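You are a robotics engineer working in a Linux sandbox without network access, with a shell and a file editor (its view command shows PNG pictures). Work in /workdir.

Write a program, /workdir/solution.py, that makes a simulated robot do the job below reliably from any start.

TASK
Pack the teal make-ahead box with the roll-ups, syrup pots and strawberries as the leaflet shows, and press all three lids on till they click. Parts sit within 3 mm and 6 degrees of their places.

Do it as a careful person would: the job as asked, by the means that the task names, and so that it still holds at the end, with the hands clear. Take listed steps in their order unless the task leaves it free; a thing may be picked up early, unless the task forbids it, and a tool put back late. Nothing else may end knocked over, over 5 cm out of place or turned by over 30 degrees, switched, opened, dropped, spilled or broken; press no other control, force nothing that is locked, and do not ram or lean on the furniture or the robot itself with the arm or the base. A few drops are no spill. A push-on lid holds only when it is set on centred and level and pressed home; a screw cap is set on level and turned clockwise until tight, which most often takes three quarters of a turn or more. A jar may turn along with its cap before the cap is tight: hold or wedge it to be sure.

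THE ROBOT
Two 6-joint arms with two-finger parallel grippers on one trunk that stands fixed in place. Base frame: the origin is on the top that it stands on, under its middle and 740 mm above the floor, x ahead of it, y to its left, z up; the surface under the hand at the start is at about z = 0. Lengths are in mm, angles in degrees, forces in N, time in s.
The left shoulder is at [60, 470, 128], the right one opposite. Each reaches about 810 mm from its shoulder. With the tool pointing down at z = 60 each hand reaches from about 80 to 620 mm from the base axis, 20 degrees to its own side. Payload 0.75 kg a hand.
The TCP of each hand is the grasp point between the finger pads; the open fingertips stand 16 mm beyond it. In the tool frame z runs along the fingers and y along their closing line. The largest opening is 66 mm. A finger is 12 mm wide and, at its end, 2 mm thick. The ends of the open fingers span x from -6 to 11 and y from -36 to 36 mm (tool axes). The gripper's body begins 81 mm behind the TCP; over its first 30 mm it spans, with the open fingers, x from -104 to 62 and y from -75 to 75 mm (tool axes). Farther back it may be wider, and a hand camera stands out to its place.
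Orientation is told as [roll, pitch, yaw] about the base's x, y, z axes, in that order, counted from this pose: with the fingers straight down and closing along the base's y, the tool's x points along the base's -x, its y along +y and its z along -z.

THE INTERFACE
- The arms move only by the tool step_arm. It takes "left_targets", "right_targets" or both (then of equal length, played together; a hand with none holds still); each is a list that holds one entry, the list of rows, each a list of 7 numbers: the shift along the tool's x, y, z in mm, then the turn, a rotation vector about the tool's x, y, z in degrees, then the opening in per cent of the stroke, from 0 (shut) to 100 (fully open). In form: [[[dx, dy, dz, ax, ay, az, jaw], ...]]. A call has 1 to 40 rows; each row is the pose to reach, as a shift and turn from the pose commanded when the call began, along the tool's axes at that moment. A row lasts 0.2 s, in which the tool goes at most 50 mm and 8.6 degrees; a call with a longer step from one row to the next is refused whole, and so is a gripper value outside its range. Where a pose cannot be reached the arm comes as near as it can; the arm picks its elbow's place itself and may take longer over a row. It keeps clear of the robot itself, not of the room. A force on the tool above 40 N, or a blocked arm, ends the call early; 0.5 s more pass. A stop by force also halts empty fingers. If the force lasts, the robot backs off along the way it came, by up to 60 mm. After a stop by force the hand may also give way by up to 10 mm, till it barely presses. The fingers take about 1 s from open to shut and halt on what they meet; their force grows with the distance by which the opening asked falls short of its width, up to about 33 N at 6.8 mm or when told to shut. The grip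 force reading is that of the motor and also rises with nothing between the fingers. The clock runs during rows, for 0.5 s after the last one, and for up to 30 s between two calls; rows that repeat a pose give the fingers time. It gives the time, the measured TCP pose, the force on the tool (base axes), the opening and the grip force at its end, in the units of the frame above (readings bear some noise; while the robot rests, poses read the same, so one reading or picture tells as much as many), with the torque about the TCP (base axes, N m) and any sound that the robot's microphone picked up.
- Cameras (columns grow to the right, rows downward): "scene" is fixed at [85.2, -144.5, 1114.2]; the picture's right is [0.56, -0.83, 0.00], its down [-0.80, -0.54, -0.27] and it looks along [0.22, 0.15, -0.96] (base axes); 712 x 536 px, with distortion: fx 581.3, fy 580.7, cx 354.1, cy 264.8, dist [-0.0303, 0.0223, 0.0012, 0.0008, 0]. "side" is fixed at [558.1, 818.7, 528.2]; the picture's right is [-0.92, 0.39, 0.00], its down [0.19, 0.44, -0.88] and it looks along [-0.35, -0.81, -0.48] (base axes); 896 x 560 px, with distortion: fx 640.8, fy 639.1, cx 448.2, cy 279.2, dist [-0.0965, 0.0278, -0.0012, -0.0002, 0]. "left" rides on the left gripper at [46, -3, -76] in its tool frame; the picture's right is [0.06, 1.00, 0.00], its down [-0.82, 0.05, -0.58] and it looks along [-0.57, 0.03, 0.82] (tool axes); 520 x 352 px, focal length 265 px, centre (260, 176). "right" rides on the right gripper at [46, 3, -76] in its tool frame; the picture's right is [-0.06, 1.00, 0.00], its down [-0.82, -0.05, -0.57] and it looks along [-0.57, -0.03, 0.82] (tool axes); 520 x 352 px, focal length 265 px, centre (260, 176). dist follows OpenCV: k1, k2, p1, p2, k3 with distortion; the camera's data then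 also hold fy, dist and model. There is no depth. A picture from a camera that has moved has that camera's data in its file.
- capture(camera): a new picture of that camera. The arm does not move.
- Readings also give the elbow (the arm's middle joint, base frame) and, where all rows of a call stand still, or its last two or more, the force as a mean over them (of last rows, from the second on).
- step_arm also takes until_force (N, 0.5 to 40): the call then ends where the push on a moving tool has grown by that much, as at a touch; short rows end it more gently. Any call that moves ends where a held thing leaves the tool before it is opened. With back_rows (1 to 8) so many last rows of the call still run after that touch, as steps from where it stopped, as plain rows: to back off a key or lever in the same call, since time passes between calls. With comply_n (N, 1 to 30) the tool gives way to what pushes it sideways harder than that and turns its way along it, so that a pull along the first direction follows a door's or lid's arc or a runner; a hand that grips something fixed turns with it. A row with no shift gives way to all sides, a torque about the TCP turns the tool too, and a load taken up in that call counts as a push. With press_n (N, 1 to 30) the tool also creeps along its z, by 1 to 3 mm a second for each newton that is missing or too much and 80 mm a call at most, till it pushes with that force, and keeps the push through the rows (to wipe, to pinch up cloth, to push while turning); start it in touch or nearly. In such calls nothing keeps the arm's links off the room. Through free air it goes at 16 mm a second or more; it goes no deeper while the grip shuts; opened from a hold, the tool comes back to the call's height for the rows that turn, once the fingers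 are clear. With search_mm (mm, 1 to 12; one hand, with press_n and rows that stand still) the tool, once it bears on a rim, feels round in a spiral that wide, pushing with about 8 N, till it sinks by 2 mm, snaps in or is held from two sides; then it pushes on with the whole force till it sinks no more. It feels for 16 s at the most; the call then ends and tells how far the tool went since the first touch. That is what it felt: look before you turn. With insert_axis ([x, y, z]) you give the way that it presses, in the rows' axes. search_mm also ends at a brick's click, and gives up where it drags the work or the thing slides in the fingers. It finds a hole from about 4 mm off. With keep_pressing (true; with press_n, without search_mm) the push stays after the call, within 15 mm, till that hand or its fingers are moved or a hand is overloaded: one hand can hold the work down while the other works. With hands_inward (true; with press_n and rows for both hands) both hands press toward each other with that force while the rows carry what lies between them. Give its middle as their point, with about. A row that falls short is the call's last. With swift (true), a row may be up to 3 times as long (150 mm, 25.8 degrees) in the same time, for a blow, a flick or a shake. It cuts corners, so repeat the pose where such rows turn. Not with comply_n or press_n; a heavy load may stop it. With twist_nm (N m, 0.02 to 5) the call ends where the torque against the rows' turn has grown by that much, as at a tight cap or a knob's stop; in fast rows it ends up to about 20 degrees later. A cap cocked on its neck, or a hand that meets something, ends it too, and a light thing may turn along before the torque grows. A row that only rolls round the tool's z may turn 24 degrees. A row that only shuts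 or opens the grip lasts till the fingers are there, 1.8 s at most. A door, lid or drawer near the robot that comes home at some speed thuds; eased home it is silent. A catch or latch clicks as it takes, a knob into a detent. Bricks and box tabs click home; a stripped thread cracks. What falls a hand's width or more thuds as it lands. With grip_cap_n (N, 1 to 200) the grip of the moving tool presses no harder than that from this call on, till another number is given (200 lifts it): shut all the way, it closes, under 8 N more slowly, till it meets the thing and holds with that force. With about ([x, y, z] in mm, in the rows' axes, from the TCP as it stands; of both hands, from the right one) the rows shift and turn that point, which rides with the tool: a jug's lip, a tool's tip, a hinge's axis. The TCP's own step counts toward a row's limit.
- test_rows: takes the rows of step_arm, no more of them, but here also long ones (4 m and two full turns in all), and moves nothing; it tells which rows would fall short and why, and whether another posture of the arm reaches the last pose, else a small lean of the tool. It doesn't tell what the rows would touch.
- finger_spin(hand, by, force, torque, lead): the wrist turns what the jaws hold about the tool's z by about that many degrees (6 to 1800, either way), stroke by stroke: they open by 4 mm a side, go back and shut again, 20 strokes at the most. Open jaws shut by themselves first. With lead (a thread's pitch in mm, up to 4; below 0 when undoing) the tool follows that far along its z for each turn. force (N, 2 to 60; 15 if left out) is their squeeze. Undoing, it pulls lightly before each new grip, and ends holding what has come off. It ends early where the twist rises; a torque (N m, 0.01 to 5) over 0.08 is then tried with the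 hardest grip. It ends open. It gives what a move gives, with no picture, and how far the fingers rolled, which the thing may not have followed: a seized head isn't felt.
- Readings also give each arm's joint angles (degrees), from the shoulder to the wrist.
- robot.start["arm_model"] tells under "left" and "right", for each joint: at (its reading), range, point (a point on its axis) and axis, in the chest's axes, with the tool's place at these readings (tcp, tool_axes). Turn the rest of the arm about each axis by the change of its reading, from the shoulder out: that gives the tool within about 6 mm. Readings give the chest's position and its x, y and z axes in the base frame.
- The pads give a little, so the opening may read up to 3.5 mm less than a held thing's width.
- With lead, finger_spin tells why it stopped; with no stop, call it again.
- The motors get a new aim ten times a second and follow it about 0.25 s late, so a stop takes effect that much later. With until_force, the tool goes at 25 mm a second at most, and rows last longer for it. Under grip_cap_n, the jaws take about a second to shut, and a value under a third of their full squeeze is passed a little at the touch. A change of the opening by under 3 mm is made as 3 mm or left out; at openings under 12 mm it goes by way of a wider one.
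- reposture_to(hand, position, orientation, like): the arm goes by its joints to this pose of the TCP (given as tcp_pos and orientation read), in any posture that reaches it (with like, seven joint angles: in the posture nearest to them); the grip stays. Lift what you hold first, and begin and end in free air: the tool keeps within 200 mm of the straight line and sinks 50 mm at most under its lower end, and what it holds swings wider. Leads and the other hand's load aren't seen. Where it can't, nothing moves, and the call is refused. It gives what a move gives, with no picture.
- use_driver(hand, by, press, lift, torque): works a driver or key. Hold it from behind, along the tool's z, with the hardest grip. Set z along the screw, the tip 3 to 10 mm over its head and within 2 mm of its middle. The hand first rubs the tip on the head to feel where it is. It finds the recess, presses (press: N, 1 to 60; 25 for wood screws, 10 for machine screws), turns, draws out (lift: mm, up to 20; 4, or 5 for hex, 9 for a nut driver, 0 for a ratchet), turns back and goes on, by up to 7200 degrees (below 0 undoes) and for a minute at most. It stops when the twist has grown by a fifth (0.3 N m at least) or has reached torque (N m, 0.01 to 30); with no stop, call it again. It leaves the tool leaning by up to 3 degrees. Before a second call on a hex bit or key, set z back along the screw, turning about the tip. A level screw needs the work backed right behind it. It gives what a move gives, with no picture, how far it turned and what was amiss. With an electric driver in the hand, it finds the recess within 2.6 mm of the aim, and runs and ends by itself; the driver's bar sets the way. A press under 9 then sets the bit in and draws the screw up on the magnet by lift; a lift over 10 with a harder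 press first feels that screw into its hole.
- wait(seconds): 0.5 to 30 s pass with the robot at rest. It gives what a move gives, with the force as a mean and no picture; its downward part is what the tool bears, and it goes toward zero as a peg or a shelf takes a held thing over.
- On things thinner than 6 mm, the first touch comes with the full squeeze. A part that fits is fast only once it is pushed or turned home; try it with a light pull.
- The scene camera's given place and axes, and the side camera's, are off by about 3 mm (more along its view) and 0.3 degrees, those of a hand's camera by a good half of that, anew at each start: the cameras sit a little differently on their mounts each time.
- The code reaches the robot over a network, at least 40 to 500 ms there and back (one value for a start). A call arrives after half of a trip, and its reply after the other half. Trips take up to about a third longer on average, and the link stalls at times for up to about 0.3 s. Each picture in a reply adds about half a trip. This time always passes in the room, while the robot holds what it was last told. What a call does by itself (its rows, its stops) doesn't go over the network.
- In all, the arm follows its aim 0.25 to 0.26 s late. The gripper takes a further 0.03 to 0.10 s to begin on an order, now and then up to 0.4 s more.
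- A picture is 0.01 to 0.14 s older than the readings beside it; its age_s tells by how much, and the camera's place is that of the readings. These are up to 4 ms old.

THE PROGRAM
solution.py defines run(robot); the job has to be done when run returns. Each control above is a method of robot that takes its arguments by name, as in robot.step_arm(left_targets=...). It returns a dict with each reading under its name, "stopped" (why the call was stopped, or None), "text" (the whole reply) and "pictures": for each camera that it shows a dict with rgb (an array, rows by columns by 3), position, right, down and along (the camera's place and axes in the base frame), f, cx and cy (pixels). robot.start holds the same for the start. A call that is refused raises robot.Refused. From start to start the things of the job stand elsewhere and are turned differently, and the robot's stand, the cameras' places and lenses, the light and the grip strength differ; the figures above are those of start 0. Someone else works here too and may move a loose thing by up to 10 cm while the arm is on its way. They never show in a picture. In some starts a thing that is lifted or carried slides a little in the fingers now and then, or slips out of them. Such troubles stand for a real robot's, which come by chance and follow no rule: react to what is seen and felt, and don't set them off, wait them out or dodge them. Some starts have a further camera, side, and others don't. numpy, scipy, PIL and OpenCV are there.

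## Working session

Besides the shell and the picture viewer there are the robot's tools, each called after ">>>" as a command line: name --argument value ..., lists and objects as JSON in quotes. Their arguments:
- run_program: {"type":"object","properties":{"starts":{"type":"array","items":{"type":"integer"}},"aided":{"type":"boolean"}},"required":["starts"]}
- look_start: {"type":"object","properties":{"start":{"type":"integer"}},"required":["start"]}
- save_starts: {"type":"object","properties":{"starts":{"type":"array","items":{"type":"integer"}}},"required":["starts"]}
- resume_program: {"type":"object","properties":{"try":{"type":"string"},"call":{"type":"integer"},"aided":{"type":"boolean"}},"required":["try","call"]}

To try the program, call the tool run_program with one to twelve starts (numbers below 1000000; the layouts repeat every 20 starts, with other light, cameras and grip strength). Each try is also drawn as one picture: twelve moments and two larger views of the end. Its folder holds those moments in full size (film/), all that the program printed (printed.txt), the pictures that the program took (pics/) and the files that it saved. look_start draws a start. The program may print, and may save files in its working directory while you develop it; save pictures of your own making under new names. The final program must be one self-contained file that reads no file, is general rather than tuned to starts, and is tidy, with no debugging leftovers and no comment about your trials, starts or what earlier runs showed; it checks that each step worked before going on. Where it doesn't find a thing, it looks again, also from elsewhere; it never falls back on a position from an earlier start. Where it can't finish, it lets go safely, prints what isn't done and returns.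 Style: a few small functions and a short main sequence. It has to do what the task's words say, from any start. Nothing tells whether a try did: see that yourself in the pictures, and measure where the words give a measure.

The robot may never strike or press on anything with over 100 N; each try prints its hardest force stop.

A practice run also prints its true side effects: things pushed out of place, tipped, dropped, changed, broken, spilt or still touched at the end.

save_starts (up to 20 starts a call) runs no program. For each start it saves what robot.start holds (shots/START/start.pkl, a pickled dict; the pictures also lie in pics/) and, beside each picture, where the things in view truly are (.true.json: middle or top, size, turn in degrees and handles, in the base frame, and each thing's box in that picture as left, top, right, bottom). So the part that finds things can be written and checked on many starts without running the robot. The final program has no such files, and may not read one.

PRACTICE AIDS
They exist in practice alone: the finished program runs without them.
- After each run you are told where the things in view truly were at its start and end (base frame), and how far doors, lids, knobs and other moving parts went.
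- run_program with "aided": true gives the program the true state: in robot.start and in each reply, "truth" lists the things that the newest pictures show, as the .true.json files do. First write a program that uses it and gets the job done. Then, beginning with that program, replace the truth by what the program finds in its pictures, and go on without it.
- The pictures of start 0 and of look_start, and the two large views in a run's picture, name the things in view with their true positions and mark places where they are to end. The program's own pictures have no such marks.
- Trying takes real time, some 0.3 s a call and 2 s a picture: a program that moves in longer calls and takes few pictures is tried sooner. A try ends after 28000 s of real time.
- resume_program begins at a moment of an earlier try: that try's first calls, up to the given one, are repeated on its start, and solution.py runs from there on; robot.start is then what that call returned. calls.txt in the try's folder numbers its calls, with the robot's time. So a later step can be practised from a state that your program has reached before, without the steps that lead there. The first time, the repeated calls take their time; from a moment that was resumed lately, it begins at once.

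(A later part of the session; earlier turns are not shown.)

```bash
cd /workdir; cat dev/src/f_room.py
```

```text
# ---------------------------------------------------------------- looking

Shot = namedtuple("Shot", "camera view hands")
Sighting = namedtuple("Sighting", "score sure place doubt perched")


def best_of(sightings):
    return max(sightings, key=lambda sighting: sighting.score)


class Thing(Link):
    def __init__(self, belief, kind):
        super().__init__(belief, level(300, 0, -100), np.zeros((6, 6)), vague=kind.vague)
        self.kind, self.known = kind, False
        self.slacks = []          # covariances of what may befall it unseen, the likeliest first
        self.rough = False        # only the scene camera has told its place
        self.perched = False      # it was found lying on other things, at a height that is still unsure
        self.origin = None        # where it was taken from
        self.hunches = []         # poses at which to try it when it is lost
        self.tried = []           # the tool poses in which a hand has come for it in vain

    def rest(self, place, doubt, parent=None):
        """Takes it to stand free at about this place in the room."""
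        self.restart(inv(parent.place()) @ place if parent else place, doubt, parent)
        self.slacks = [self.kind.doubt(5, 0, 0)]
        if self.kind is not BOX and not parent:
            self.slacks.append(self.kind.doubt(5, 4, 5))

    def lose(self):
        self.rest(self.place(), np.zeros((6, 6)))
        self.known = False

    def span_z(self):
        """The heights of its lowest and its highest point."""
        heights = carried(self.place(), np.vstack(self.kind.body.corners))[:, 2]
        return heights.min(), heights.max()

    def covers(self, place):
        """Whether a place lies within its bounds, seen from above."""
        return (abs((inv(self.place()) @ place)[:2, 3]) < self.kind.body.bounds[-1, :2]).all()

    def overlaps(self, place, other):
        """Whether at this place it would take up the same room as a thing that cannot bear it."""
        bearers = [TRAY] + [BOX, RACK] * (self.origin is not None) + [POT] * (self.kind is CAP)
        if self in other.ancestors() or other.kind in bearers and other.kind is not self.kind:
            return False
        T = inv(other.place()) @ place
        return other.kind.encloses(self.kind, T) or self.kind.encloses(other.kind, inv(T))

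    def hold(self, arm, grip):
        """Takes it to be centred between the fingers, which have closed at about this grip."""
        kind, pinch = self.kind, adjoint(grip @ pose(PAD) @ level(z=-self.kind.past))
        off = twist(inv(arm.place()) @ self.place() @ grip) * (1, 0, 1, 0, 1, 0)
        along, up, slide = (0.3, 1.5, 0) if kind.soft else (0.7, 0.7, 4.5)
        doubt = variances(along, 0.2, up, 0.4, 1, 0.3 if kind.squeeze > 10 else 1)
        self.restart(nudged(np.eye(4), off) @ inv(grip), pinch @ doubt @ pinch.T, arm)
        self.tried = []
        self.slacks = [pinch @ variances(slide, 0.3, 5.5, *np.multiply(kind.swing, k)) @ pinch.T for k in (1, 3)]

    def nestle(self):
        """Takes what lies on the rack to lie within its cradle, whatever its shaded side suggests."""
        miss = min(self.pose[1, 3] - np.array(CRADLES), key=abs)
        if isinstance(self.parent, Thing) and self.parent.kind is RACK and abs(miss) < 5:
            excess = miss - np.clip(miss, -0.7, 0.7)
            self.pose = level(y=-excess) @ self.pose
            self.loosen(variances(0, excess, 0, 0, 0, 0))

    def held(self):
        return isinstance(self.parent, Arm)

    def bears(self):
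        return any(link.parent is self for link in self.belief.links)

    def shape(self):
        """Its shape, flattened if it is soft and between the fingers."""
        if not (self.kind.soft and self.held()):
            return self.kind.shape
        flat, turn = np.clip(self.parent.opening / self.kind.width, 0.7, 1), self.pose[:3, :3]
        return Shape([solid @ turn.T * (1, flat, flat ** -0.5) @ turn for solid in self.kind.solids])


class Room:
    """The robot, its cameras and the things round it."""

    def __init__(self, robot):
        self.robot, self.belief = robot, Belief()
        self.arms = {side: Arm(robot, side, self.belief) for side in SHOULDERS}
        self.cameras = {side: Link(self.belief, arm.mount, variances(2, 2, 2.5, 0.25, 0.25, 0.25), arm)
                        for side, arm in self.arms.items()}
        self.cameras["scene"] = Link(self.belief, View(robot.start["pictures"]["scene"]).told_pose,
                                     variances(0, 0, 10, 0, 0, 0))
        self.things = [Thing(self.belief, kind) for kind in KINDS for _ in range(kind.count)]
        self.box = next(thing for thing in self.things if thing.kind is BOX)
        self.shots = {}           # the newest of each camera

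    def other(self, arm):
        return next(other for other in self.arms.values() if other is not arm)

    def load(self, arm):
        return next((thing for thing in self.things if thing.parent is arm), None)

    def free_arms(self):
        return [arm for arm in self.arms.values() if not self.load(arm)]

    def clicked(self):
        return any(arm.clicked for arm in self.arms.values())

    def known(self, but=None):
        return [thing for thing in self.things if thing.known and thing is not but]

    def capture(self, name):
        view = View(self.robot.capture(camera=name)["pictures"][name])
        if name in self.arms:
            self.arms[name].take_reading(view.told_pose @ inv(self.arms[name].mount))
        hands = [(arm, Shape(both_fingers(FINGER, arm.opening) + HAND, 100)) for arm in self.arms.values()]
        self.shots[name] = Shot(self.cameras[name], view, hands)
        return self.shots[name]

    def calibrate_mount(self, side):
        """The open fingers show how a hand's camera sits on its mount; two pictures blur each other's background."""
        arm = self.arms[side]
        arm.set_jaw(STROKE)
        reading, shot = arm.read_pose, self.capture(side)
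        arm.mount = inv(reading) @ shot.view.told_pose
        arm.take_reading(reading)
        shot.view.image = (shot.view.image + View(self.robot.start["pictures"][side]).image) / 2
        fingers = Link(self.belief, np.eye(4), np.zeros((6, 6)), arm)
        T, _, doubt = self.belief.between(shot.camera, fingers)
        fit = match(shot.view, Shape(both_fingers(FINGER_OUTLINE, arm.opening)), [black], T, doubt)
        if fit and fit.share > 0.6:
            self.belief.update(shot.camera, fingers, fit)

    def calibrate_arm(self, arm):
        """Measures the box with a hand's camera; tells whether that agrees with what was believed of the arm."""
        shot, doubt = self.capture(arm.side), self.belief.doubt.copy()
        narrow = self.fit(shot, self.box)
        arm.loosen(ARM_DOUBT)
        self.box.loosen(BOX.doubt(4, 0, 0))
        wide = self.fit(shot, self.box)
        agrees = not (narrow and wide) or wide.score < narrow.score + 0.13 and narrow.surprise < 20
        if agrees:
            self.belief.doubt = doubt
        seen = self.measure(shot, self.box)
        if seen is False:
            self.box.lose()
        return agrees and seen

    def fit(self, shot, thing, slack=0):
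        back = inv(shot.camera.place())
        covers = [(other.kind.body, back @ other.place(), 0.7) for other in self.known(but=thing)]
        covers += [(shape, back @ arm.place(), 1.0) for arm, shape in shot.hands]
        T, _, doubt = self.belief.between(shot.camera, thing)
        return match(shot.view, thing.shape(), thing.kind.tints, T, doubt + slack, covers)

    def measure(self, shot, thing, slacks=()):
        """True if a thing is seen, False if it is plainly missing, else None.

        It is taken to have moved within the first slack if that fits clearly better,
        and within a later one only if nothing else fits.
        """
        best, taken = self.fit(shot, thing), 0
        if best is None:
            return None
        seen = max(best.share, best.score) > 0.5 and best.surprise < 20
        for slack in slacks:
            fit = self.fit(shot, thing, slack)
            gain = fit and min(50, best.length / 3.3) * (fit.score - best.score) - (fit.surprise - best.surprise) / 2
            if fit and fit.share > 0.62 and fit.score > 0.5 and gain > 6:
                best, taken, seen = fit, slack, True
            if seen:
                break
        if not seen:
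            return False if best.share < 0.35 and best.score < 0.5 else None
        thing.loosen(taken + thing.rough * thing.kind.doubt(30, 0, 0))
        thing.rough = False
        self.belief.update(shot.camera, thing, best)
        thing.nestle()
        return True

    def align(self, shot, tray):
        """Corrects the place of a tray, whose rim is too unclear to correct the camera by."""
        fit = self.fit(shot, tray)
        if fit and fit.share > 0.8 and fit.length > 300 and fit.surprise < 7:
            tray.rest(upright(shot.camera.place() @ fit.pose, 0), TRAY.doubt(5, 0.4, 0.2))

    def look(self, name, *focus):
        """Measures what a camera sees and seeks the lost things in focus; tells what was seen."""
        shot, seen = self.capture(name), {}
        in_turn = sorted(self.known(), key=lambda t: (t is not self.box, t in focus[-1:], t not in focus))
        for thing in in_turn if name in self.arms else ():
            if thing.kind is TRAY:
                self.align(shot, thing)
            else:
                seen[thing] = self.measure(shot, thing, thing.slacks if thing in focus else ())
        for thing in focus:
            if not thing.known:
                seen[thing] = self.seek(shot, thing)
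        return seen

    def clearance(self, shape, T, but):
        """How near a shape at T comes to the things in the room."""
        gaps = [15]
        for thing in self.known(but):
            body, there = thing.kind.body, inv(thing.place()) @ T
            if but not in thing.ancestors():
                gaps += [body.gap(carried(there, shape.points)), shape.gap(carried(inv(there), body.points))]
        return min(gaps)

    def standing(self, kind, x, y, yaw):
        """The pose of a thing that stands here on the table, a tray or the box."""
        floor = TRAY_FLOOR * any(other.kind is TRAY and other.covers(level(x, y)) for other in self.known())
        if self.box.known and self.box.covers(level(x, y)):
            floor = 49 if kind is LID else 4
        return level(x, y, floor * (1.7 if kind is ROLL else 1) - kind.bottom, yaw)

    def rivals(self, thing, place):
        return [other for other in self.known() if thing.overlaps(place, other)]

    def vacant(self, thing, place, score=1):
        """Whether a thing may be here; what was taken for the short divider may prove a part of the long one."""
        return all(thing.kind is LONG and other.kind is SHORT and other.origin is None and score > 0.62
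                   for other in self.rivals(thing, place))

    def guesses(self, thing, eye, place):
        """The poses, with their covariances, in which a thing would look from the point eye as it does at this place.

        What has been carried may have fallen on top of what the box holds.
        """
        kind = thing.kind
        options = [(place, kind.doubt(5, 2.5 if kind is ROLL else 0.4, 0.2))]
        taken = any(other.kind is kind and other.covers(place) for other in self.known())
        if thing.origin is not None and self.box.known and self.box.bears() and not taken:
            ray = eye - carried(place, kind.shape.bounds.mean(0))
            heaps = [pose(ray * height / ray[2]) @ place for height in (16, 32, 48)]
            options += [(heap, kind.doubt(5, 5, 8)) for heap in heaps if self.box.covers(heap)]
        return [(guess @ level(yaw=twin), doubt) for (guess, doubt), twin in product(options, kind.twins)
                if self.vacant(thing, guess @ level(yaw=twin))]

    def sight(self, shot, thing, guess, doubt):
        """How well a lost thing fits near a guess."""
        thing.rest(guess, doubt)
        fit = self.fit(shot, thing)
        if fit is None:
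            return Sighting(0, False, guess, doubt, False)
        place = shot.camera.place() @ fit.pose
        perched = doubt[3, 3] > 1
        place = place if perched else upright(place, guess[2, 3])
        flaw = thing.kind.plate and 0.25 * dullness(shot.view, thing.kind.shape, fit.pose)
        share, score = fit.share - flaw, fit.score - flaw
        vacant = self.vacant(thing, place, score)
        return Sighting(score * vacant - 0.08 * perched, vacant and max(share, score) > 0.55, place, doubt, perched)

    def sightings(self, shot, thing):
        """The best fit of a lost thing at each hunch and at each likely place, the best of them first."""
        kind, camera, last = thing.kind, shot.camera.place(), thing.place()
        places = thing.hunches + [self.standing(kind, *place) for place in likely_places(shot.view, camera, kind)]
        groups = filter(None, (self.guesses(thing, camera[:3, 3], place) for place in places))
        found = []
        for rank, group in enumerate(islice(groups, len(thing.hunches) + max(5, 18 // len(kind.twins)))):
            if thing is self.box and thing.origin is not None:
                group = [guess for guess in group if abs(wrap(heading(guess[0]) - heading(last))) <= 90]
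            best = best_of(self.sight(shot, thing, *guess) for guess in group)
            slid = [best.place @ level(x) for x in (-39, -26, -13, 13, 26, 39) if kind.plate and best.score > 0.2]
            best = best_of([best, *(self.sight(shot, thing, place, best.doubt) for place in slid)])
            found.append(best._replace(score=best.score - 0.05 * min(rank, 3)))
        thing.rest(last, np.zeros((6, 6)))
        return sorted(found, key=lambda sighting: -sighting.score)

    def seek(self, shot, thing):
        """Takes a lost thing to be where it fits best, if it fits well enough."""
        best = next((sighting for sighting in self.sightings(shot, thing) if sighting.sure), None)
        if best is None:
            return False
        for other in self.rivals(thing, best.place):
            other.lose()
        thing.rest(best.place, best.doubt, self.box if self.box.known and self.box.covers(best.place) else None)
        thing.known, thing.rough, thing.perched, thing.hunches = True, thing is not self.box, best.perched, []
        if shot.camera.parent:
            self.measure(shot, thing)
        return True
```

```bash
cd /workdir; sed -n 1,300p dev/src/g_job.py
```

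```text
# ---------------------------------------------------------------- finding

STATIONS = [(x, y, 10) for x, n in ((120, 2), (260, 3), (400, 3)) for y in 150 * np.arange(-n, n + 1)]
VIEWS = [(40, 42, 290), (0, 55, 350), (-36, 55, 350), (-40, 42, 290)]     # swerve, slant and distance


def visit(room, arm, target, *view):
    """Points a hand's camera at a target as well as it can, the other hand being out of the way."""
    other, tool = room.other(arm), arm.overview(target, *view)
    if apart(other.pose, tool) < 280:
        other.park()
    arm.jaw = STROKE
    if arm.strain(tool) < 1.3:
        with suppress(Setback):
            arm.travel(tool)


def spot(room, thing, target, swerves=(0,)):
    """Looks for a thing round a point, with the free hand that gets there best and as much broadside on as it can."""
    arm = min(room.free_arms(), key=lambda arm: arm.strain(arm.overview(target)))
    slants = [abs(wrap(heading(arm.overview(target, swerve)) - heading(thing.place()), 180)) for swerve in swerves]
    visit(room, arm, target, swerves[np.argmax(slants)])
    return room.look(arm.side, thing)[thing]


def whereabouts(room, thing):
    """Points at which to seek a lost thing: its last place, those that the scene camera hints at, the whole table."""
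    last = (*thing.place()[:2, 3], 10)
    if thing.place()[2, 3] > -50:
        yield last
    for arm in room.arms.values():
        arm.park()
    hints = [sighting.place for sighting in room.sightings(room.capture("scene"), thing)[:3]]
    thing.hunches = thing.hunches[:1] + hints
    yield from (hint[:3, 3] for hint in hints)
    yield from sorted(STATIONS, key=lambda station: norm(np.subtract(station, last)))


def confirm(room, thing):
    """Seeks a thing that has just been sighted afresh from another side, till two looks agree or it is gone."""
    for swerves in ((40, -40), (15, -15), (40, -40)):
        first = thing.place()
        thing.hunches = [] if thing.perched else [first]
        thing.lose()
        if not spot(room, thing, first[:3, 3], swerves) or apart(first, thing.place()) < 40:
            return


def find(room, thing):
    """Seeks a thing if it is lost."""
    for arm in room.arms.values():
        load = room.load(arm)
        if load and not thing.known and not room.look(room.other(arm).side, thing)[thing] and load.kind is LID:
            put_back(room, arm)
    targets = whereabouts(room, thing)
    while not thing.known:
        target = next(targets, None)
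        if target is None:
            raise Stuck(f"the {thing.kind.name} is nowhere to be seen")
        if spot(room, thing, target):
            confirm(room, thing)


def calibrate(room, arm):
    """Looks at the box from several sides, till each of them agrees with the others."""
    agreed = 0
    for view in VIEWS * 3:
        find(room, room.box)
        visit(room, arm, carried(room.box.place(), (0, 0, 30)), *view)
        agreed = agreed + 1 if room.calibrate_arm(arm) else 1
        if agreed == len(VIEWS):
            return


def check_find(room, thing):
    """Has a find from above borne out from near by, and a plate also broadside on, which shows where it ends."""
    if thing.known and thing.kind.plate:
        thing.loosen(variances(10, 0, 0, 0, 0, 0))
    if thing.known and (thing.rough or thing.kind.plate):
        if not spot(room, thing, thing.place()[:3, 3], (50, -50) if thing.kind.plate else (0,)):
            thing.lose()


def survey(room):
    """Finds the things from above, calibrates the arms, and checks each find."""
    for arm in room.arms.values():
        arm.park()
        room.calibrate_mount(arm.side)
    room.look("scene", *room.things)
    for arm in room.arms.values():
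        calibrate(room, arm)
        visit(room, arm, room.box.place()[:3, 3] + np.multiply(SHOULDERS[arm.side], (0, 0.65, 0)))
        room.look(arm.side)
        arm.park()
    for thing in room.things:
        if thing.kind is not TRAY:
            check_find(room, thing)
            find(room, thing)


# ---------------------------------------------------------------- planning

CLEAR = 80                # at this height the fingertips pass over everything
CARRY = 100               # how high the underside of a carried thing is


@dataclass(eq=False)
class Seat:
    """Where a part belongs, on the part in the seat base or else on the table."""

    kind: Kind
    base: object
    pose: np.ndarray
    meet: float           # from this far above it, the part may touch something
    drop: float = -1      # this far above it, the part is let go
    shy: float = 0        # how much higher than elsewhere the fingers take it here
    widest: float = STROKE  # how far the fingers may open as they let it go
    play: float = 3       # how far it may lie off sideways
    stress: tuple = (1, 1)  # how much a miss along x and along y counts
    snaps: bool = False
    thing: Thing = None
    lead: tuple = (0, 0)  # how far it is aimed off, against the misses so far
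    tries: int = 0
    done: bool = False

    def leeway(self):
        """Half of the way from a loose base to its own place."""
        loose = self.base and self.base.drop > 0
        return (self.base.place() - self.base.thing.place())[:2, 3] / 2 if loose else np.zeros(2)

    def place(self):
        """Its pose in the room; where its base lies off its own place, it meets that halfway."""
        if not self.base:
            return self.pose
        return level(*self.leeway()) @ upright(self.base.thing.place(), 0) @ self.pose

    def bases(self):
        return [*self.base.bases(), self.base.thing] if self.base else []

    def jostle(self):
        """Allows for what it stands on having been nudged."""
        for base in self.bases():
            base.loosen(base.kind.doubt(0.8, 0, 0))

    def tool(self, turn, height=0):
        """The pose of the tool that holds the part here."""
        return self.place() @ level(*self.lead, height, turn) @ inv(self.thing.pose)

    def offset(self):
        """How far the part is off: sideways, upward at its highest end, and in angle."""
        kind, T = self.kind, inv(self.place()) @ self.thing.place()
        cosine = max(min(level(yaw=turn)[:3, k] @ T[:3, k] for k in kind.axes) for turn in kind.turns)
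        ends = kind.shape.bounds[-1, :2] * (1, 2 in kind.axes)
        angle = np.degrees(np.arccos(min(cosine, 1)))
        aside = abs(T[:2, 3]) + abs(self.leeway() @ self.place()[:2, :2])
        return np.array([norm(aside * self.stress), T[2, 3] + abs(T[2, :2]) @ ends, angle])

    def aim_off(self):
        """Makes up for a small miss the next time."""
        miss = (inv(self.place()) @ self.thing.place())[:2, 3] * np.minimum(self.stress, 1) ** 2
        if norm(miss) < 4:
            self.lead = np.clip(self.lead - 0.6 * miss, -2, 2)

    def filled(self, margin=0):
        return (self.offset() < np.add((self.play, 3.5, 4.5), np.multiply((0.2, 0, 0.3), self.tries)) + margin).all()

    def nearly_filled(self):
        return self.drop > 0 and (self.offset() < (15, 4, 35)).all()

    def upset(self):
        """Whether the empty box has been moved well away, or a part is gone or, lying loose, has been nudged."""
        if not self.base:
            return self.done and not self.thing.bears() and not self.filled(15)
        return self.done and not (self.thing.known and (self.drop < 0 or self.filled(0.5)))


def free_spot(room):
    """The place for the box, clear of other things, where both hands reach it best."""
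    slab = Shape([BOX.shape.bounds], 8)
    spots = [level(x, y, 0, -90) for x, y in product(range(175, 330, 5), range(-65, 130, 5))]
    spots.sort(key=lambda spot: apart(spot, level(195, 5)))
    return next((spot for spot in spots if room.clearance(slab, spot, room.box) > 12), upright(room.box.place(), 0))


def elbow_room(room, thing, tool, jaw):
    """How near the hand comes to the neighbours of a thing."""
    return room.clearance(hand_shape(round(jaw)), tool, thing)


def jaw_for(room, thing, tool):
    """The widest opening round a thing that its neighbours allow."""
    jaws = np.minimum(thing.kind.girth(inv(thing.place()) @ tool) + np.array([16, 12, 9, 6, 4]), STROKE)
    gaps = np.array([elbow_room(room, thing, tool, jaw) for jaw in jaws])
    return jaws[np.argmax(gaps >= min(2, gaps.max() - 0.3))]


def awkwardness(room, arm, thing, tool, girth):
    strain = max(arm.strain(tool), arm.strain(raised(tool, CARRY)))
    if strain > 1.3:
        return 10 * strain
    gaps = np.array([elbow_room(room, thing, tool, girth + more) for more in (-2, 7)])
    return strain ** 4 + (np.maximum(5 - gaps, 0) ** 2).sum() / 60


def swerve_cost(arm, A, B):
    """A small cost for how far the wrist rolls between two tool poses."""
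    return abs(joint_angles(arm.side, A)[5] - joint_angles(arm.side, B)[5]) / 1500


def options(room, thing, goal, fishing):
    """The cost of each arm and grip for taking a part from where it is to a goal."""
    for arm, grip in product(room.free_arms(), thing.kind.grips(fishing)):
        grips, girth = [level(yaw=turn) @ grip for turn in thing.kind.turns], thing.kind.girth(grip)
        ends = [(awkwardness(room, arm, thing, goal @ grip, girth), goal @ grip) for grip in grips]
        ends = sorted(ends, key=lambda end: end[0])[:4]
        for grip in grips:
            tool = upright(thing.place()) @ grip
            cost = min(cost + swerve_cost(arm, tool, end) for cost, end in ends)
            cost += awkwardness(room, arm, thing, tool, girth)
            cost += apart(tool, arm.pose) / 2000 + swerve_cost(arm, arm.pose, tool) / 2
            cost += 0.3 * sum(norm(twist(inv(tool) @ failed) * (3, 3, 3, 1, 1, 1)) < 20 for failed in thing.tried)
            off_centre = thing.kind.soft and abs(carried(grip, PAD)[0]) > 5
            yield cost + 0.2 * norm(grip[:2, 2]) + 0.15 * off_centre, arm, grip


def plan(room, seat):
    """The best arm and grip, and whether they take the part to its seat or only out of a corner of the box."""
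    thing = seat.thing
    plans = [(*option, True) for option in options(room, thing, seat.place(), False)]
    if thing.parent and thing.origin is not None and seat.offset()[0] > 4:
        plans += [(cost + 2, *way, False) for cost, *way in options(room, thing, thing.origin, True)]
    return min(plans, key=lambda option: option[0])[1:]


# ---------------------------------------------------------------- handling

def backed(tool, height):
    """The tool drawn back along its axis till its tips are at least this high."""
    return tool @ pose((0, 0, max(0, height - carried(tool, PAD)[2]) / tool[2, 2]))


def above(thing, grip, height):
    """The pose of the open hand that looks at a thing on its way to a grip."""
    return backed(upright(thing.place()) @ grip, height) @ pose((thing.kind.peek, 0, 0))


def watch(room, arm, seat, busy=None):
    """Posts a hand where it sees a seat from the side; parks it if it holds something or would be in the way."""
    target, out = (*seat.place()[:2, 3], 50), np.sign(SHOULDERS[arm.side][1])
    post = min((arm.viewpoint(target, -yaw * out, 55, 350) for yaw in (110, 118, 126)),
               key=lambda tool: max(arm.strain(tool), 1.1))
    if room.load(arm) or arm.strain(post) > 1.3 or busy is not None and apart(post, busy) < 150:
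        arm.park()
    elif norm(arm.miss(post)) > 25:
        arm.jaw = STROKE
        arm.travel(post)


def inspect(room, arm, seat, verdict=None):
    """Measures a part at its seat with the hand over it and with the other one.

    Tells whether the part is seen, plainly missing (False) or neither, counting in an earlier verdict.
    """
    part, bases = seat.thing, seat.bases()
    near = room.look(arm.side, *bases, part)
    far = room.look(room.other(arm).side, *bases, *[part] * (part.held() or not near.get(part)))
    verdict = either(verdict, near.get(part), far.get(part))
    if part.held():
        feel(arm, part)
        verdict = either(verdict, room.measure(room.shots[arm.side], part))
        if verdict is False or part.pose[2, 2] > -0.82:
            give_up_hold(room, arm)
    hidden = part.kind is LID and room.box.covers(part.place())
    insist(room.box, hidden or either(near.get(room.box), far.get(room.box)) is not False)
    return verdict


def either(*verdicts):
    return max((verdict for verdict in verdicts if verdict is not None), default=None)


def insist(thing, there):
    if not there:
        thing.lose()
        raise Setback(f"the {thing.kind.name} is not where it was")


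def feel(arm, thing):
    if not thing.kind.fills(arm.opening):
        raise Setback(f"the {thing.kind.name} is not between the fingers")


def approach(room, arm, seat, grip):
    """Brings the open hand over a part and measures it, from high and from low."""
    thing = seat.thing
    thing.tried.append(upright(thing.place()) @ grip)
    hover = backed(thing.tried[-1], thing.span_z()[1] + 85)
    watch(room, room.other(arm), seat, hover)
```

```bash
cd /workdir; sed -n 300,600p dev/src/g_job.py
```

```text
    watch(room, room.other(arm), seat, hover)
    arm.jaw = STROKE
    arm.travel(min(hover @ pose((35, 0, 0)), hover, key=lambda tool: max(arm.strain(tool), 0.9)))
    verdict = room.look(arm.side, *thing.ancestors(), thing)[thing]
    insist(thing, verdict or thing.parent)
    arm.move(above(thing, grip, max(CLEAR, thing.span_z()[1] + 18)))
    if thing.parent:
        insist(thing, inspect(room, arm, seat, verdict) is not False)
    else:
        insist(thing, room.look(arm.side, thing)[thing])


def grasp(room, arm, thing, grip):
    """Closes the hand on the thing below it."""
    kind, tool = thing.kind, upright(thing.place()) @ grip
    arm.set_jaw(jaw_for(room, thing, tool))
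    arm.move(above(thing, grip, thing.span_z()[1] + 5), pace=8, until_force=15)
    insist(thing, room.look(arm.side, thing)[thing] is not False)
    tool = upright(thing.place()) @ grip
    arm.move(tool, pace=5, touch=True, until_force=15)
    if norm(arm.miss(tool)) > 4.5:
        raise Setback(f"the fingers do not get round the {kind.name}")
    arm.set_jaw(0, grip_cap_n=kind.squeeze)
    insist(thing, kind.fills(arm.opening))
    if thing.origin is None or not thing.parent:
        thing.origin = upright(thing.place())
    thing.hold(arm, grip)


def pick_up(room, arm, thing, grip):
    grasp(room, arm, thing, grip)
    arm.move(raised(arm.pose, 25), pace=6, touch=True)
    feel(arm, thing)
    room.look(arm.side, thing)


def wiggle(arm, goal, radius):
    """Circles the tips round a goal, by the wrist alone."""
    angles = np.arange(1, 13) * np.pi / 5
    sizes = np.degrees(radius / 240) * np.r_[0.5, np.ones(9), 0.5, 0]
    turns = sizes[:, None] * np.c_[np.sin(angles), np.cos(angles), 2 * np.sin(1.5 * angles)]
    arm.move(*[goal @ pose((0, 0, -WRIST)) @ pose(turn=turn) @ pose((0, 0, WRIST)) for turn in turns], touch=True)


def carry(room, arm, seat):
    """Brings the part in a hand just over its seat; gives the turn in which it will go in."""
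    thing = seat.thing
    turn = min(seat.kind.turns, key=lambda turn: awkwardness(room, arm, thing, seat.tool(turn), seat.kind.width)
               + swerve_cost(arm, arm.pose, seat.tool(turn)))
    top = CARRY - seat.pose[2, 3] - seat.kind.bottom
    arm.move(raised(arm.pose, max(0, CARRY - thing.span_z()[0])), pace=10, touch=True)
    aside = [220 * np.sign(SHOULDERS[arm.side][1])] * (seat.kind is LID)    # the lid will hide the box
    for y in [*aside, 0]:
        arm.move(level(y=y) @ seat.tool(turn, top), pace=15)
        watch(room, room.other(arm), seat)
        inspect(room, arm, seat)
    thing.hunches = [seat.place() @ level(yaw=turn)]
    for height in (seat.meet + 14, seat.meet + 4):
        arm.move(seat.tool(turn, min(height, top)), pace=6)
    inspect(room, arm, seat)
    return turn


def lower(room, arm, seat, turn, height):
    """Takes the part in a hand down to a height over its seat, wiggling it if it catches."""
    for radius in (0, 1, 1.8, 2.6, 3.4):
        goal = seat.tool(turn, height)
        if apart(goal, arm.within_reach(goal)) > 5:
            give_up_hold(room, arm)
        if radius:
            wiggle(arm, goal, radius)
        else:
            arm.move(goal, pace=3, touch=True)
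        arm.steer(goal)
        if height > seat.meet:
            return
        if radius or height > seat.meet - 6.5 or height == seat.drop > 0:
            seat.jostle()
            inspect(room, arm, seat)
        if not seat.base or seat.offset()[1] < max(height, 1.5) + 1.5 + 1.5 * seat.tries:
            return
    raise Setback(f"the {seat.kind.name} does not go in")


def insert(room, arm, seat):
    """Takes the part in a hand to its seat and lowers it in, in steps too short to push hard."""
    seat.tries = min(seat.tries + 1, 4)
    turn = carry(room, arm, seat)
    for height in [seat.meet + 2, *np.arange(seat.meet - 5.5, seat.drop + 1, -7), seat.drop]:
        lower(room, arm, seat, turn, height)
        if seat.drop < 0 and height < seat.meet and seat.offset()[0] > seat.play + 0.5 + 0.5 * seat.tries:
            raise Setback(f"the {seat.kind.name} goes in beside its slot")
    if seat.drop > 0:
        arm.settle(seat.tool(turn, seat.drop))
    leave(room, arm, seat)


def open_up(arm, jaw):
    """Opens the fingers and lifts them a little; gives the pose in which they opened.

    If they wedge themselves between ribs, they shut again and open a little higher up.
    """
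    jaw = max(jaw, arm.opening + 3.2)
    arm.set_jaw(jaw)
    low = arm.pose
    arm.move(low @ pose((0, 0, -13)), pace=4, touch=True)
    if arm.opening < arm.jaw - 1.2:
        arm.move(low, pace=3, touch=True)
        arm.set_jaw(0)
        arm.move(raised(low, 5), pace=3, touch=True)
        arm.set_jaw(jaw)
    return low


def let_go(room, arm, thing, z, base=None, widest=STROKE):
    """Opens the fingers round a thing, which settles at about the height z, and draws them back."""
    place = open_up(arm, min(jaw_for(room, thing, arm.pose), widest)) @ thing.pose
    doubt = BOX.doubt(3, 0.3, 0.15) if thing is room.box else thing.kind.doubt(1.2, 0.8, 0.8)
    thing.rest(upright(place, z), doubt, base)
    arm.move(backed(arm.pose, max(CLEAR, thing.span_z()[1] + 18)), pace=8, touch=True)


def leave(room, arm, seat):
    let_go(room, arm, seat.thing, seat.pose[2, 3], seat.base and seat.base.thing, seat.widest)
    seat.jostle()


def shift(room, arm, seat, grip):
    """Moves a part that lies loose in its seat to its place."""
    if seat.tries > 1:
        seat.aim_off()
    seat.tries = min(seat.tries + 1, 4)
    grasp(room, arm, seat.thing, raised(grip, seat.shy))
    turn = min(seat.kind.turns, key=lambda turn: abs(wrap(heading(seat.tool(turn)) - heading(arm.pose))))
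    arm.move(raised(arm.pose, 3.5), seat.tool(turn, 3.5), pace=2, touch=True)
    seat.jostle()
    inspect(room, arm, seat)
    arm.settle(seat.tool(turn, min(seat.drop, 3)))
    leave(room, arm, seat)


def put_back(room, arm):
    """Sets what a hand holds down where it lay outside the box."""
    thing = room.load(arm)
    tool, height = thing.origin @ inv(thing.pose), arm.pose[2, 3] + CARRY - thing.span_z()[0]
    arm.travel(raised(tool, 25), height, pace=10, touch=True)
    arm.move(tool, pace=5, touch=True)
    let_go(room, arm, thing, thing.origin[2, 3])


def give_up_hold(room, arm):
    """Puts back a part that has tipped in the fingers, so that it can be taken afresh."""
    name = room.load(arm).kind.name
    put_back(room, arm)
    raise Setback(f"the {name} has tipped in the fingers")


def press(room, arm, seat):
    """Presses on the middle of a lid with the shut fingers, harder and harder till it clicks."""
    lid = seat.thing
    tools = [level(*carried(lid.place(), (0, 0, lid.kind.top)), yaw) @ DOWN @ pose(-np.array(PAD)) for yaw in ROUND]
    tool = min(tools, key=lambda tool: max(arm.strain(tool), 0.7) + swerve_cost(arm, arm.pose, tool)
               - elbow_room(room, lid, tool, 8) / 50)
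    arm.set_jaw(8, grip_cap_n=200)
    arm.move(backed(tool, lid.span_z()[1] + 40))
    if arm.opening > 11:
        raise Setback("the fingers do not shut")
    arm.move(raised(tool, 4), pace=6)
    arm.move(raised(tool, -3), pace=3, touch=True)
    for force in (20, 26, 30):
        if not arm.clicked:
            arm.send([arm.aim] * 25, press_n=force)
    arm.draw_back(80)
    seat.jostle()
    return arm.clicked


def recover(room):
    """After a setback: notes what has left the fingers, and draws low hands back."""
    for arm in [*room.arms.values()] * 2:
        thing = room.load(arm)
        with suppress(Setback):
            if thing and thing.kind.fills(arm.opening):
                arm.set_jaw(0)
            if thing and not thing.kind.fills(arm.opening):
                thing.lose()
            if carried(arm.pose, PAD)[2] < CLEAR + 15:
                if arm.jaw == 0 and not room.load(arm):
                    open_up(arm, arm.opening + 9)
                arm.draw_back(70)


def attempt(room, seat):
    """Takes the next step toward filling a seat."""
    thing = seat.thing
    find(room, thing)
    if thing.held():
        return insert(room, thing.parent, seat)
    arm, grip, direct = plan(room, seat)
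    approach(room, arm, seat, grip)
    if seat.filled():
        seat.done = not seat.snaps or room.clicked()
        if seat.done or press(room, arm, seat):
            return
        arm, grip, direct = plan(room, seat)
        approach(room, arm, seat, grip)
    if direct and seat.nearly_filled():
        return shift(room, arm, seat, grip)
    pick_up(room, arm, thing, grip)
    return insert(room, arm, seat) if direct else put_back(room, arm)


def fill(room, seat, taken):
    """Gets a part that isn't taken into a seat, trying again after setbacks."""
    spare = [thing for thing in room.things if thing.kind is seat.kind and thing not in taken]
    seat.thing = seat.thing or min(spare, key=lambda thing: (not thing.known, apart(thing.place(), seat.place())))
    seat.done = False
    for arm in room.arms.values():
        arm.clicked = False
    for _ in range(14):
        try:
            find(room, room.box)
            if seat.base and seat.base.upset():
                fill(room, seat.base, taken)
            attempt(room, seat)
        except Setback as trouble:
            print("Setback:", trouble)
            recover(room)
        if seat.done:
            seat.thing.tried, seat.lead = [], (0, 0)
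            return
    raise Stuck(f"the {seat.kind.name} could not be put in place")


# ---------------------------------------------------------------- the job

def leaflet():
    """The seats in the leaflet's order."""
    box = Seat(BOX, None, level(), 10, play=15)
    rack = Seat(RACK, box, level(-54.4, 0.3, 4.3), 51.7, drop=2.5, shy=2.5, play=1, stress=(0.7, 1.1))
    pots = [Seat(POT, box, level(83, y, 4.4), 6.6) for y in (47, -47)]
    return [box, Seat(LONG, box, level(8, 0, 4, 90), 38.5, play=2, stress=(0.5, 1)),
            Seat(SHORT, box, level(61.1, 0, 4), 38.5, play=2, stress=(0.5, 1)), rack,
            *[Seat(ROLL, rack, level(0, y, 20.5), 9, drop=3, shy=3, play=2, stress=(1, 0.5)) for y in CRADLES],
            *pots, *[Seat(CAP, pot, level(z=30.8), 6.2, snaps=True) for pot in pots],
            *[Seat(BERRY, box, level(36.1, y, 4, 90), 9, drop=5.4, shy=6, widest=44.2, play=2) for y in (47, -47)],
            Seat(LID, box, level(z=49), 7, play=6, snaps=True)]


def review(room, seats):
    """Measures what lies in the box once more, with each hand from above."""
    parts, verdicts = [seat for seat in seats if seat.base and seat.done], []
    for arm in room.arms.values():
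        visit(room, arm, carried(room.box.place(), (0, 0, 30)), 0, 20, 240)
        verdicts.append(room.look(arm.side, room.box, *[seat.thing for seat in parts if seat.drop > 0]))
    for seat in parts:
        if seat.kind is not POT and either(*[seen.get(seat.thing) for seen in verdicts]) is False:
            seat.thing.lose()


def finish(room):
    """Sets down whatever is still held, and parks the hands."""
    for arm in room.arms.values():
        try:
            if room.load(arm):
                put_back(room, arm)
            arm.park()
        except Setback as trouble:
            print("Setback:", trouble)


def run(robot):
    room, seats = Room(robot), leaflet()
    try:
        survey(room)
        seats[0].pose = free_spot(room)
        for seat in seats:
            if seat.kind is LID:
                review(room, seats)
            for due in [*filter(Seat.upset, seats), seat]:
                fill(room, due, [other.thing for other in seats])
    except (Setback, Stuck) as trouble:
        print("Stopped:", trouble)
    finish(room)
    undone = [seat.kind.name for seat in seats if not seat.done]
    print("Not done: " + ", ".join(undone) if undone else "The box is packed and its three lids have clicked.")
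```

```bash
cd /workdir; python3 dev/story.py 055_start160 roll-up | tail -60; cat dev/dbg.py; cat dev/story.py
```

```text
055:160 [3.27 0.3°: 2.2 1.1 | -56.0 -66.0 0 t9] SHIFT
055:160 [1.88 0.1°: 1.3 -0.4 | -55.0 64.0 0 t8]
055:160 [1.58 0.3°: 0.9 1.2 | -53.0 -28.0 0 t9]
055:160 [0.59 0.3°: -0. -0.3 | -53.0 26.0 180 t9]


# ================================================================ development only
import os, pickle, time, builtins, traceback
np.set_printoptions(precision=2, suppress=True, linewidth=200)
NAMES = {'make-ahead box': BOX, 'long divider': LONG, 'short divider': SHORT, 'roll-up rack': RACK, 'french toast roll-up': ROLL,
         'syrup pot': POT, 'syrup pot lid': CAP, 'garnish strawberry': BERRY, 'make-ahead box lid': LID}
DBG = dict(n=0, log=[], fits=[], truth=None, room=None, calls=0, reply=None)
LOGF = open(os.environ.get('TRACE', 'trace.txt'), 'w')
def say(*a, **k): builtins.print(*a, file=LOGF, **k); LOGF.flush()
def print(*a): builtins.print(*a); say('\nPRINT', *a)
def truth_of(r):
    t = r.get('truth')
    return None if t is None else (t['things'] if isinstance(t, dict) else t)
def true_pose(t):
    k = NAMES[t['name']]
    return level(t['centre'][0], t['centre'][1], t['centre'][2] - (k.top + k.bottom) / 2, t['yaw'])
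def show(T): return '(%.1f %.1f %.1f | %.1f tilt %.1f)' % (*T[:3, 3], heading(T), np.degrees(np.arccos(min(1, abs(T[2, 2])))))
def packed(r):
    r = dict(r); r['pictures'] = {n: {**p, 'rgb': cv2.imencode('.png', p['rgb'][:, :, ::-1])[1]} for n, p in r.get('pictures', {}).items()}
    return r
class Spy:
    def __init__(s, r): s.r = r; s.Refused = r.Refused; s.start = r.start; DBG['log'].append(dict(kind='start', r=packed(r.start)))
    def step_arm(s, **k):
        DBG['calls'] += 1; DBG['reply'] = r = s.r.step_arm(**k); DBG['log'].append(dict(kind='step', k=k, r=packed(r))); return r
    def capture(s, camera):
        DBG['calls'] += 1; r = s.r.capture(camera=camera); DBG['truth'] = truth_of(r); q = packed(r); DBG['pic'] = q['pictures'][camera]
        DBG['log'].append(dict(kind='capture', camera=camera, r=q)); return r
_send = Arm.send
def send(self, aims, **o):
    try: _send(self, aims, **o)
    finally:
        r = DBG['reply']; s = self.side
        extra = [l for l in r['text'].split('\n') if l and not l.startswith(('left_', 'right_', 'chest', 'clock', 'stops so far', 'left joints', 'right joints'))]
        say(f"\n  #{DBG['calls']} t={r['clock']:.0f} {s[0]} {show(self.pose)} o{self.opening} F{r[s + '_contact_force']} g{r[s + '_grasp_force']}", o or '', r['stopped'] or '', extra or '', end='')
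        DBG['log'].append(dict(kind='move', side=s, r={k: v for k, v in r.items() if k not in ('pictures', 'truth')}, aim=self.aim, way=self.way.copy(), pose=self.pose))
Arm.send = send
_move = Arm.move
def move(self, *goals, **o):
    _move(self, *goals, **o); say(' miss', self.miss(goals[-1]).round(1), end=''); DBG['log'][-1]['goal'] = goals[-1]; DBG['log'][-1]['opt'] = o
Arm.move = move
_measure = Room.measure
_fit = Room.fit
def fit(self, *a):
    f = _fit(self, *a); DBG.setdefault('each', []).append(f); return f
Room.fit = fit
def measure(self, shot, thing, slacks=()):
    DBG['each'] = []; before = thing.place(); ok = _measure(self, shot, thing, slacks)
    each = ' '.join('-' if f is None else '%.2f/%.2f/%.0f' % (f.share, f.score, f.surprise) for f in DBG['each'])
    if ok is not None or slacks or DBG['each'][0]: DBG['fits'].append((thing, ok, twist(inv(before) @ thing.place()), each if slacks or not ok else ''))
    return ok
Room.measure = measure
def record(self, name):
    cam = self.cameras[name]
    jpg = DBG['pic']['rgb']
    DBG['log'].append(dict(kind='look', n=DBG['n'], name=name, png=jpg, pic={k: v for k, v in DBG['pic'].items() if k != 'rgb'}, cam=cam.place(), truth=DBG['truth'],
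                           things=[(t.kind.name, t.place(), t.parent.side if isinstance(t.parent, Arm) else None, {f[0]: f[1] for f in DBG['fits']}.get(t)) for t in self.known()],
                           arms={s: (a.place(), a.opening, a.angles, a.errors, self.cameras[s].pose) for s, a in self.arms.items()}))
_look = Room.look
def look(self, name, *a, **k):
    DBG['fits'] = []; t0 = time.process_time(); lost = [t for t in a if not t.known]; out = _look(self, name, *a, **k); DBG['n'] += 1
    cam = self.cameras[name]; txt = []
    for thing, ok, d, focus in DBG['fits']:
        s = f"{thing.kind.name}{'' if ok else ' NO' if ok is not None else ' ??'}" + (f' <{focus}>' if focus else '')
        if abs(d).max() > 1.2: s += ' d' + str(d.round(1))
        c = [true_pose(t) for t in DBG['truth'] or [] if NAMES.get(t['name']) is thing.kind]
        if c and ok:
            P = thing.place(); T = min(c, key=lambda T: norm(T[:3, 3] - P[:3, 3])); e = P[:3, 3] - T[:3, 3]
            y = 0 if thing.kind.turns is ROUND else wrap(heading(P) - heading(T), 360 / len(thing.kind.turns))
            if abs(e).max() > 3 or abs(y) > 2.5: s += ' ERR(%.1f %.1f %.1f|%.1f)' % (*e, y)
        if s != thing.kind.name: txt.append(s)
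    txt += [f"SOUGHT {t.kind.name} {show(t.place()) if t.known else 'MISSING'}" for t in lost]
    say(f"\nLOOK {DBG['n']} #{DBG['calls']} {name} {time.process_time() - t0:.1f}s:", '; '.join(txt), end='')
    record(self, name)
    return out
Room.look = look
_cal = Room.calibrate_arm
def cal(self, arm):
    DBG['fits'] = []; scores = []; f0 = Room.fit
    def spy(s, *a): f = f0(s, *a); scores.append('-' if f is None else '%.2f/%.2f/%.0f' % (f.share, f.score, f.surprise)); return f
    Room.fit = spy
    try: ok = _cal(self, arm)
    finally: Room.fit = f0
    DBG['n'] += 1; say(f"\nLOOK {DBG['n']} #{DBG['calls']} {arm.side} 0s: CAL <{ok} {' '.join(scores)}>", end=''); record(self, arm.side)
    return ok
Room.calibrate_arm = cal
def _wrap(name):
    f = globals()[name]
    def g(*a, **k):
        say(f"\n-- {name}", *[x.kind.name for x in a if isinstance(x, (Seat, Thing))], *[x.side for x in a if isinstance(x, Arm)], end='')
        return f(*a, **k)
    globals()[name] = g
for _n in ('fill', 'approach', 'grasp', 'shift', 'carry', 'insert', 'let_go', 'press', 'recover'): _wrap(_n)
_lower = lower
def lower(room, arm, seat, turn, height):
    _lower(room, arm, seat, turn, height); say(' OFF', seat.offset().round(1), end='')
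_filled = Seat.filled
def filled(self, margin=0):
    ok = _filled(self, margin)
    if margin and ok: return ok
    say(f"\nCHECK {self.kind.name} {ok} offset {self.offset()} tries {self.tries} rel {twist(inv(self.place()) @ self.thing.place()).round(1)}", end='')
    B = [true_pose(t) for t in DBG['truth'] or [] if t['name'] == 'make-ahead box']
    c = [t for t in DBG['truth'] or [] if NAMES.get(t['name']) is self.kind]
    if B and c and self.base and self.tries:
        t = min(c, key=lambda t: norm(t['centre'] - self.thing.place()[:3, 3])); say(' TRUE in box', show(inv(B[0]) @ true_pose(t)), t['tilt'], end='')
    return ok
Seat.filled = filled
_run = run
def run(robot):
    try: _run(Spy(robot))
    except Exception: print(traceback.format_exc())
    finally: pickle.dump(DBG['log'], open(os.environ.get('LOG', 'log.pkl'), 'wb'))
"""story.py RUNPREFIX kind: per seat, the checks (believed rel | true) and the shifts"""
import sys, glob, re
kind = sys.argv[-1]
for pat in sys.argv[1:-1]:
  for d in sorted(glob.glob(f'/workdir/runs/{pat}*')):
    try: L = open(d + '/trace.txt').read().split('\n')
    except Exception: continue
    cur = None
    for l in L + ['-- fill end']:
        if l.startswith('-- fill'):
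            if cur: print(d.split('/')[-1].replace('_start', ':'), ' '.join(cur))
            cur = [] if l.startswith('-- fill ' + kind) else None
        elif cur is not None:
            if l.startswith('-- shift'): cur.append('SHIFT')
            elif l.startswith('PRINT'): cur.append('!' + l[15:45] + '!')
            elif l.startswith('CHECK ' + kind) and 'TRUE' in l:
                m = re.search(r'(True|False) offset \[\s*([-\d.]+)\s+([-\d.]+)\s+([-\d.]+)\s*\].*rel \[\s*([-\d.]+)\s+([-\d.]+).*TRUE in box \(([-\d.]+) ([-\d.]+) \S+ \| (\S+) tilt \S+ (\S+)', l)
                if m: cur.append('[%s %s°: %s %s | %s %s %s t%s]' % (m[2], m[4][:3], m[5], m[6], m[7], m[8], m[9].split('.')[0], m[10]))
```

```bash
cd /workdir; ls runs | tail -30; ls runs/055_start160 ; cat dev/stats.py; cat dev/score.py
```

```text
053_start17
053_start18
053_start19
053_start2
053_start3
053_start7
054_start147
054_start148
054_start149
054_start150
054_start151
054_start152
054_start153
054_start154
054_start155
054_start156
054_start157
054_start158
055_start147
055_start149
055_start159
055_start160
055_start161
055_start162
055_start163
055_start164
055_start165
055_start166
055_start167
055_start168
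calls.txt
film
film.png
log.pkl
pics
printed.txt
solution.py
trace.txt
"""stats.py RUNPREFIX...: signed end errors in the box's frame"""
import sys,os; a=sys.argv[1:]; sys.argv=['x']; exec(open('/workdir/dev/lv.py').read().split("if __name__")[0])
np.set_printoptions(precision=2,suppress=True,linewidth=200)
G={'long divider':[(9,0,90)],'short divider':[(61.5,0,0)],'roll-up rack':[(-54,0,0)],'french toast roll-up':[(-54,y,0) for y in (64.15,-64.15,26.1,-26.1)],'syrup pot':[(83.5,47,None),(83.5,-47,None)],
   'garnish strawberry':[(36.8,47,90),(36.8,-47,90)],'make-ahead box lid':[(0,0,0)]}
E={}
for pat in a:
  for f in sorted(glob.glob(f'/workdir/runs/{pat}*/log.pkl')):
    run=f.split('/')[-2]; c=f'/workdir/w/end_{run}.pkl'
    if not os.path.exists(c):
        L=[l for l in looks(run).values() if l['truth'] and any(t['name']=='make-ahead box' for t in l['truth'])]
        pickle.dump(max(L[-6:],key=lambda l:len(l['truth']))['truth'] if L else None,open(c,'wb'))
    tr=pickle.load(open(c,'rb'))
    if not tr: continue
    b=[t for t in tr if t['name']=='make-ahead box'][0]; B=inv(level(*b['centre'],b['yaw'])); rack=None
    for n,gs in G.items():
        for t in tr:
            if t['name']==n:
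                p=carried(B,t['centre']); g=min(gs,key=lambda g:norm(p[:2]-g[:2])); e=p[:2]-g[:2]; y=0 if g[2] is None else wrap(t['yaw']-b['yaw']-g[2],180)
                if norm(e)>8: continue
                E.setdefault((n,g[1]),[]).append((*e,y))
                if 'rack' in n: rack=e
                if 'toast' in n and rack is not None: E.setdefault(('roll rel rack',g[1]),[]).append((*(e-rack),y))
for k,v in sorted(E.items()):
    v=np.array(v); r=norm(v[:,:2],axis=1); print('%-22s %6.1f n%d'%(*k,len(v)),'mean',v.mean(0),'sd',v.std(0),'top',np.sort(r)[-4:])
"""score.py RUNPREFIX: end errors of the parts in the box's frame, from the last truth of an aided run"""
import sys; a=sys.argv[1:]; sys.argv=['x']; exec(open('/workdir/dev/lv.py').read().split("if __name__")[0])
G={'long divider':[(8,0,90)],'short divider':[(60.7,0,0)],'roll-up rack':[(-54.3,0,0)],'french toast roll-up':[(-54.3,y,0) for y in (64.15,-64.15,26.1,-26.1)],'syrup pot':[(82.8,47,None),(82.8,-47,None)],
   'syrup pot lid':[(82.8,47,None),(82.8,-47,None)],'garnish strawberry':[(36.1,47,90),(36.1,-47,90)],'make-ahead box lid':[(0,0,0)]}
for pat in a:
  for f in sorted(glob.glob(f'/workdir/runs/{pat}*/log.pkl')):
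    run=f.split('/')[-2]; L=[l for l in looks(run).values() if l['truth'] and any(t['name']=='make-ahead box' for t in l['truth'])]
    if not L: continue
    l=max(L[-6:],key=lambda l:len(l['truth'])); b=[t for t in l['truth'] if t['name']=='make-ahead box'][0]; B=inv(level(*b['centre'],b['yaw'])); s=''
    for n,gs in G.items():
        s+=' '+n.split()[-1][:5]+':'
        for t in l['truth']:
            if t['name']==n:
                p=carried(B,t['centre']); g=min(gs,key=lambda g:norm(p[:2]-g[:2])); e=norm(p[:2]-g[:2]); y=0 if g[2] is None else wrap(t['yaw']-b['yaw']-g[2],180)
                s+=' %.1f'%e+('/%.0f°'%y if abs(y)>3.5 else '')+('!' if e>2.7 or abs(y)>5.5 else '')
    print(run,s)
```

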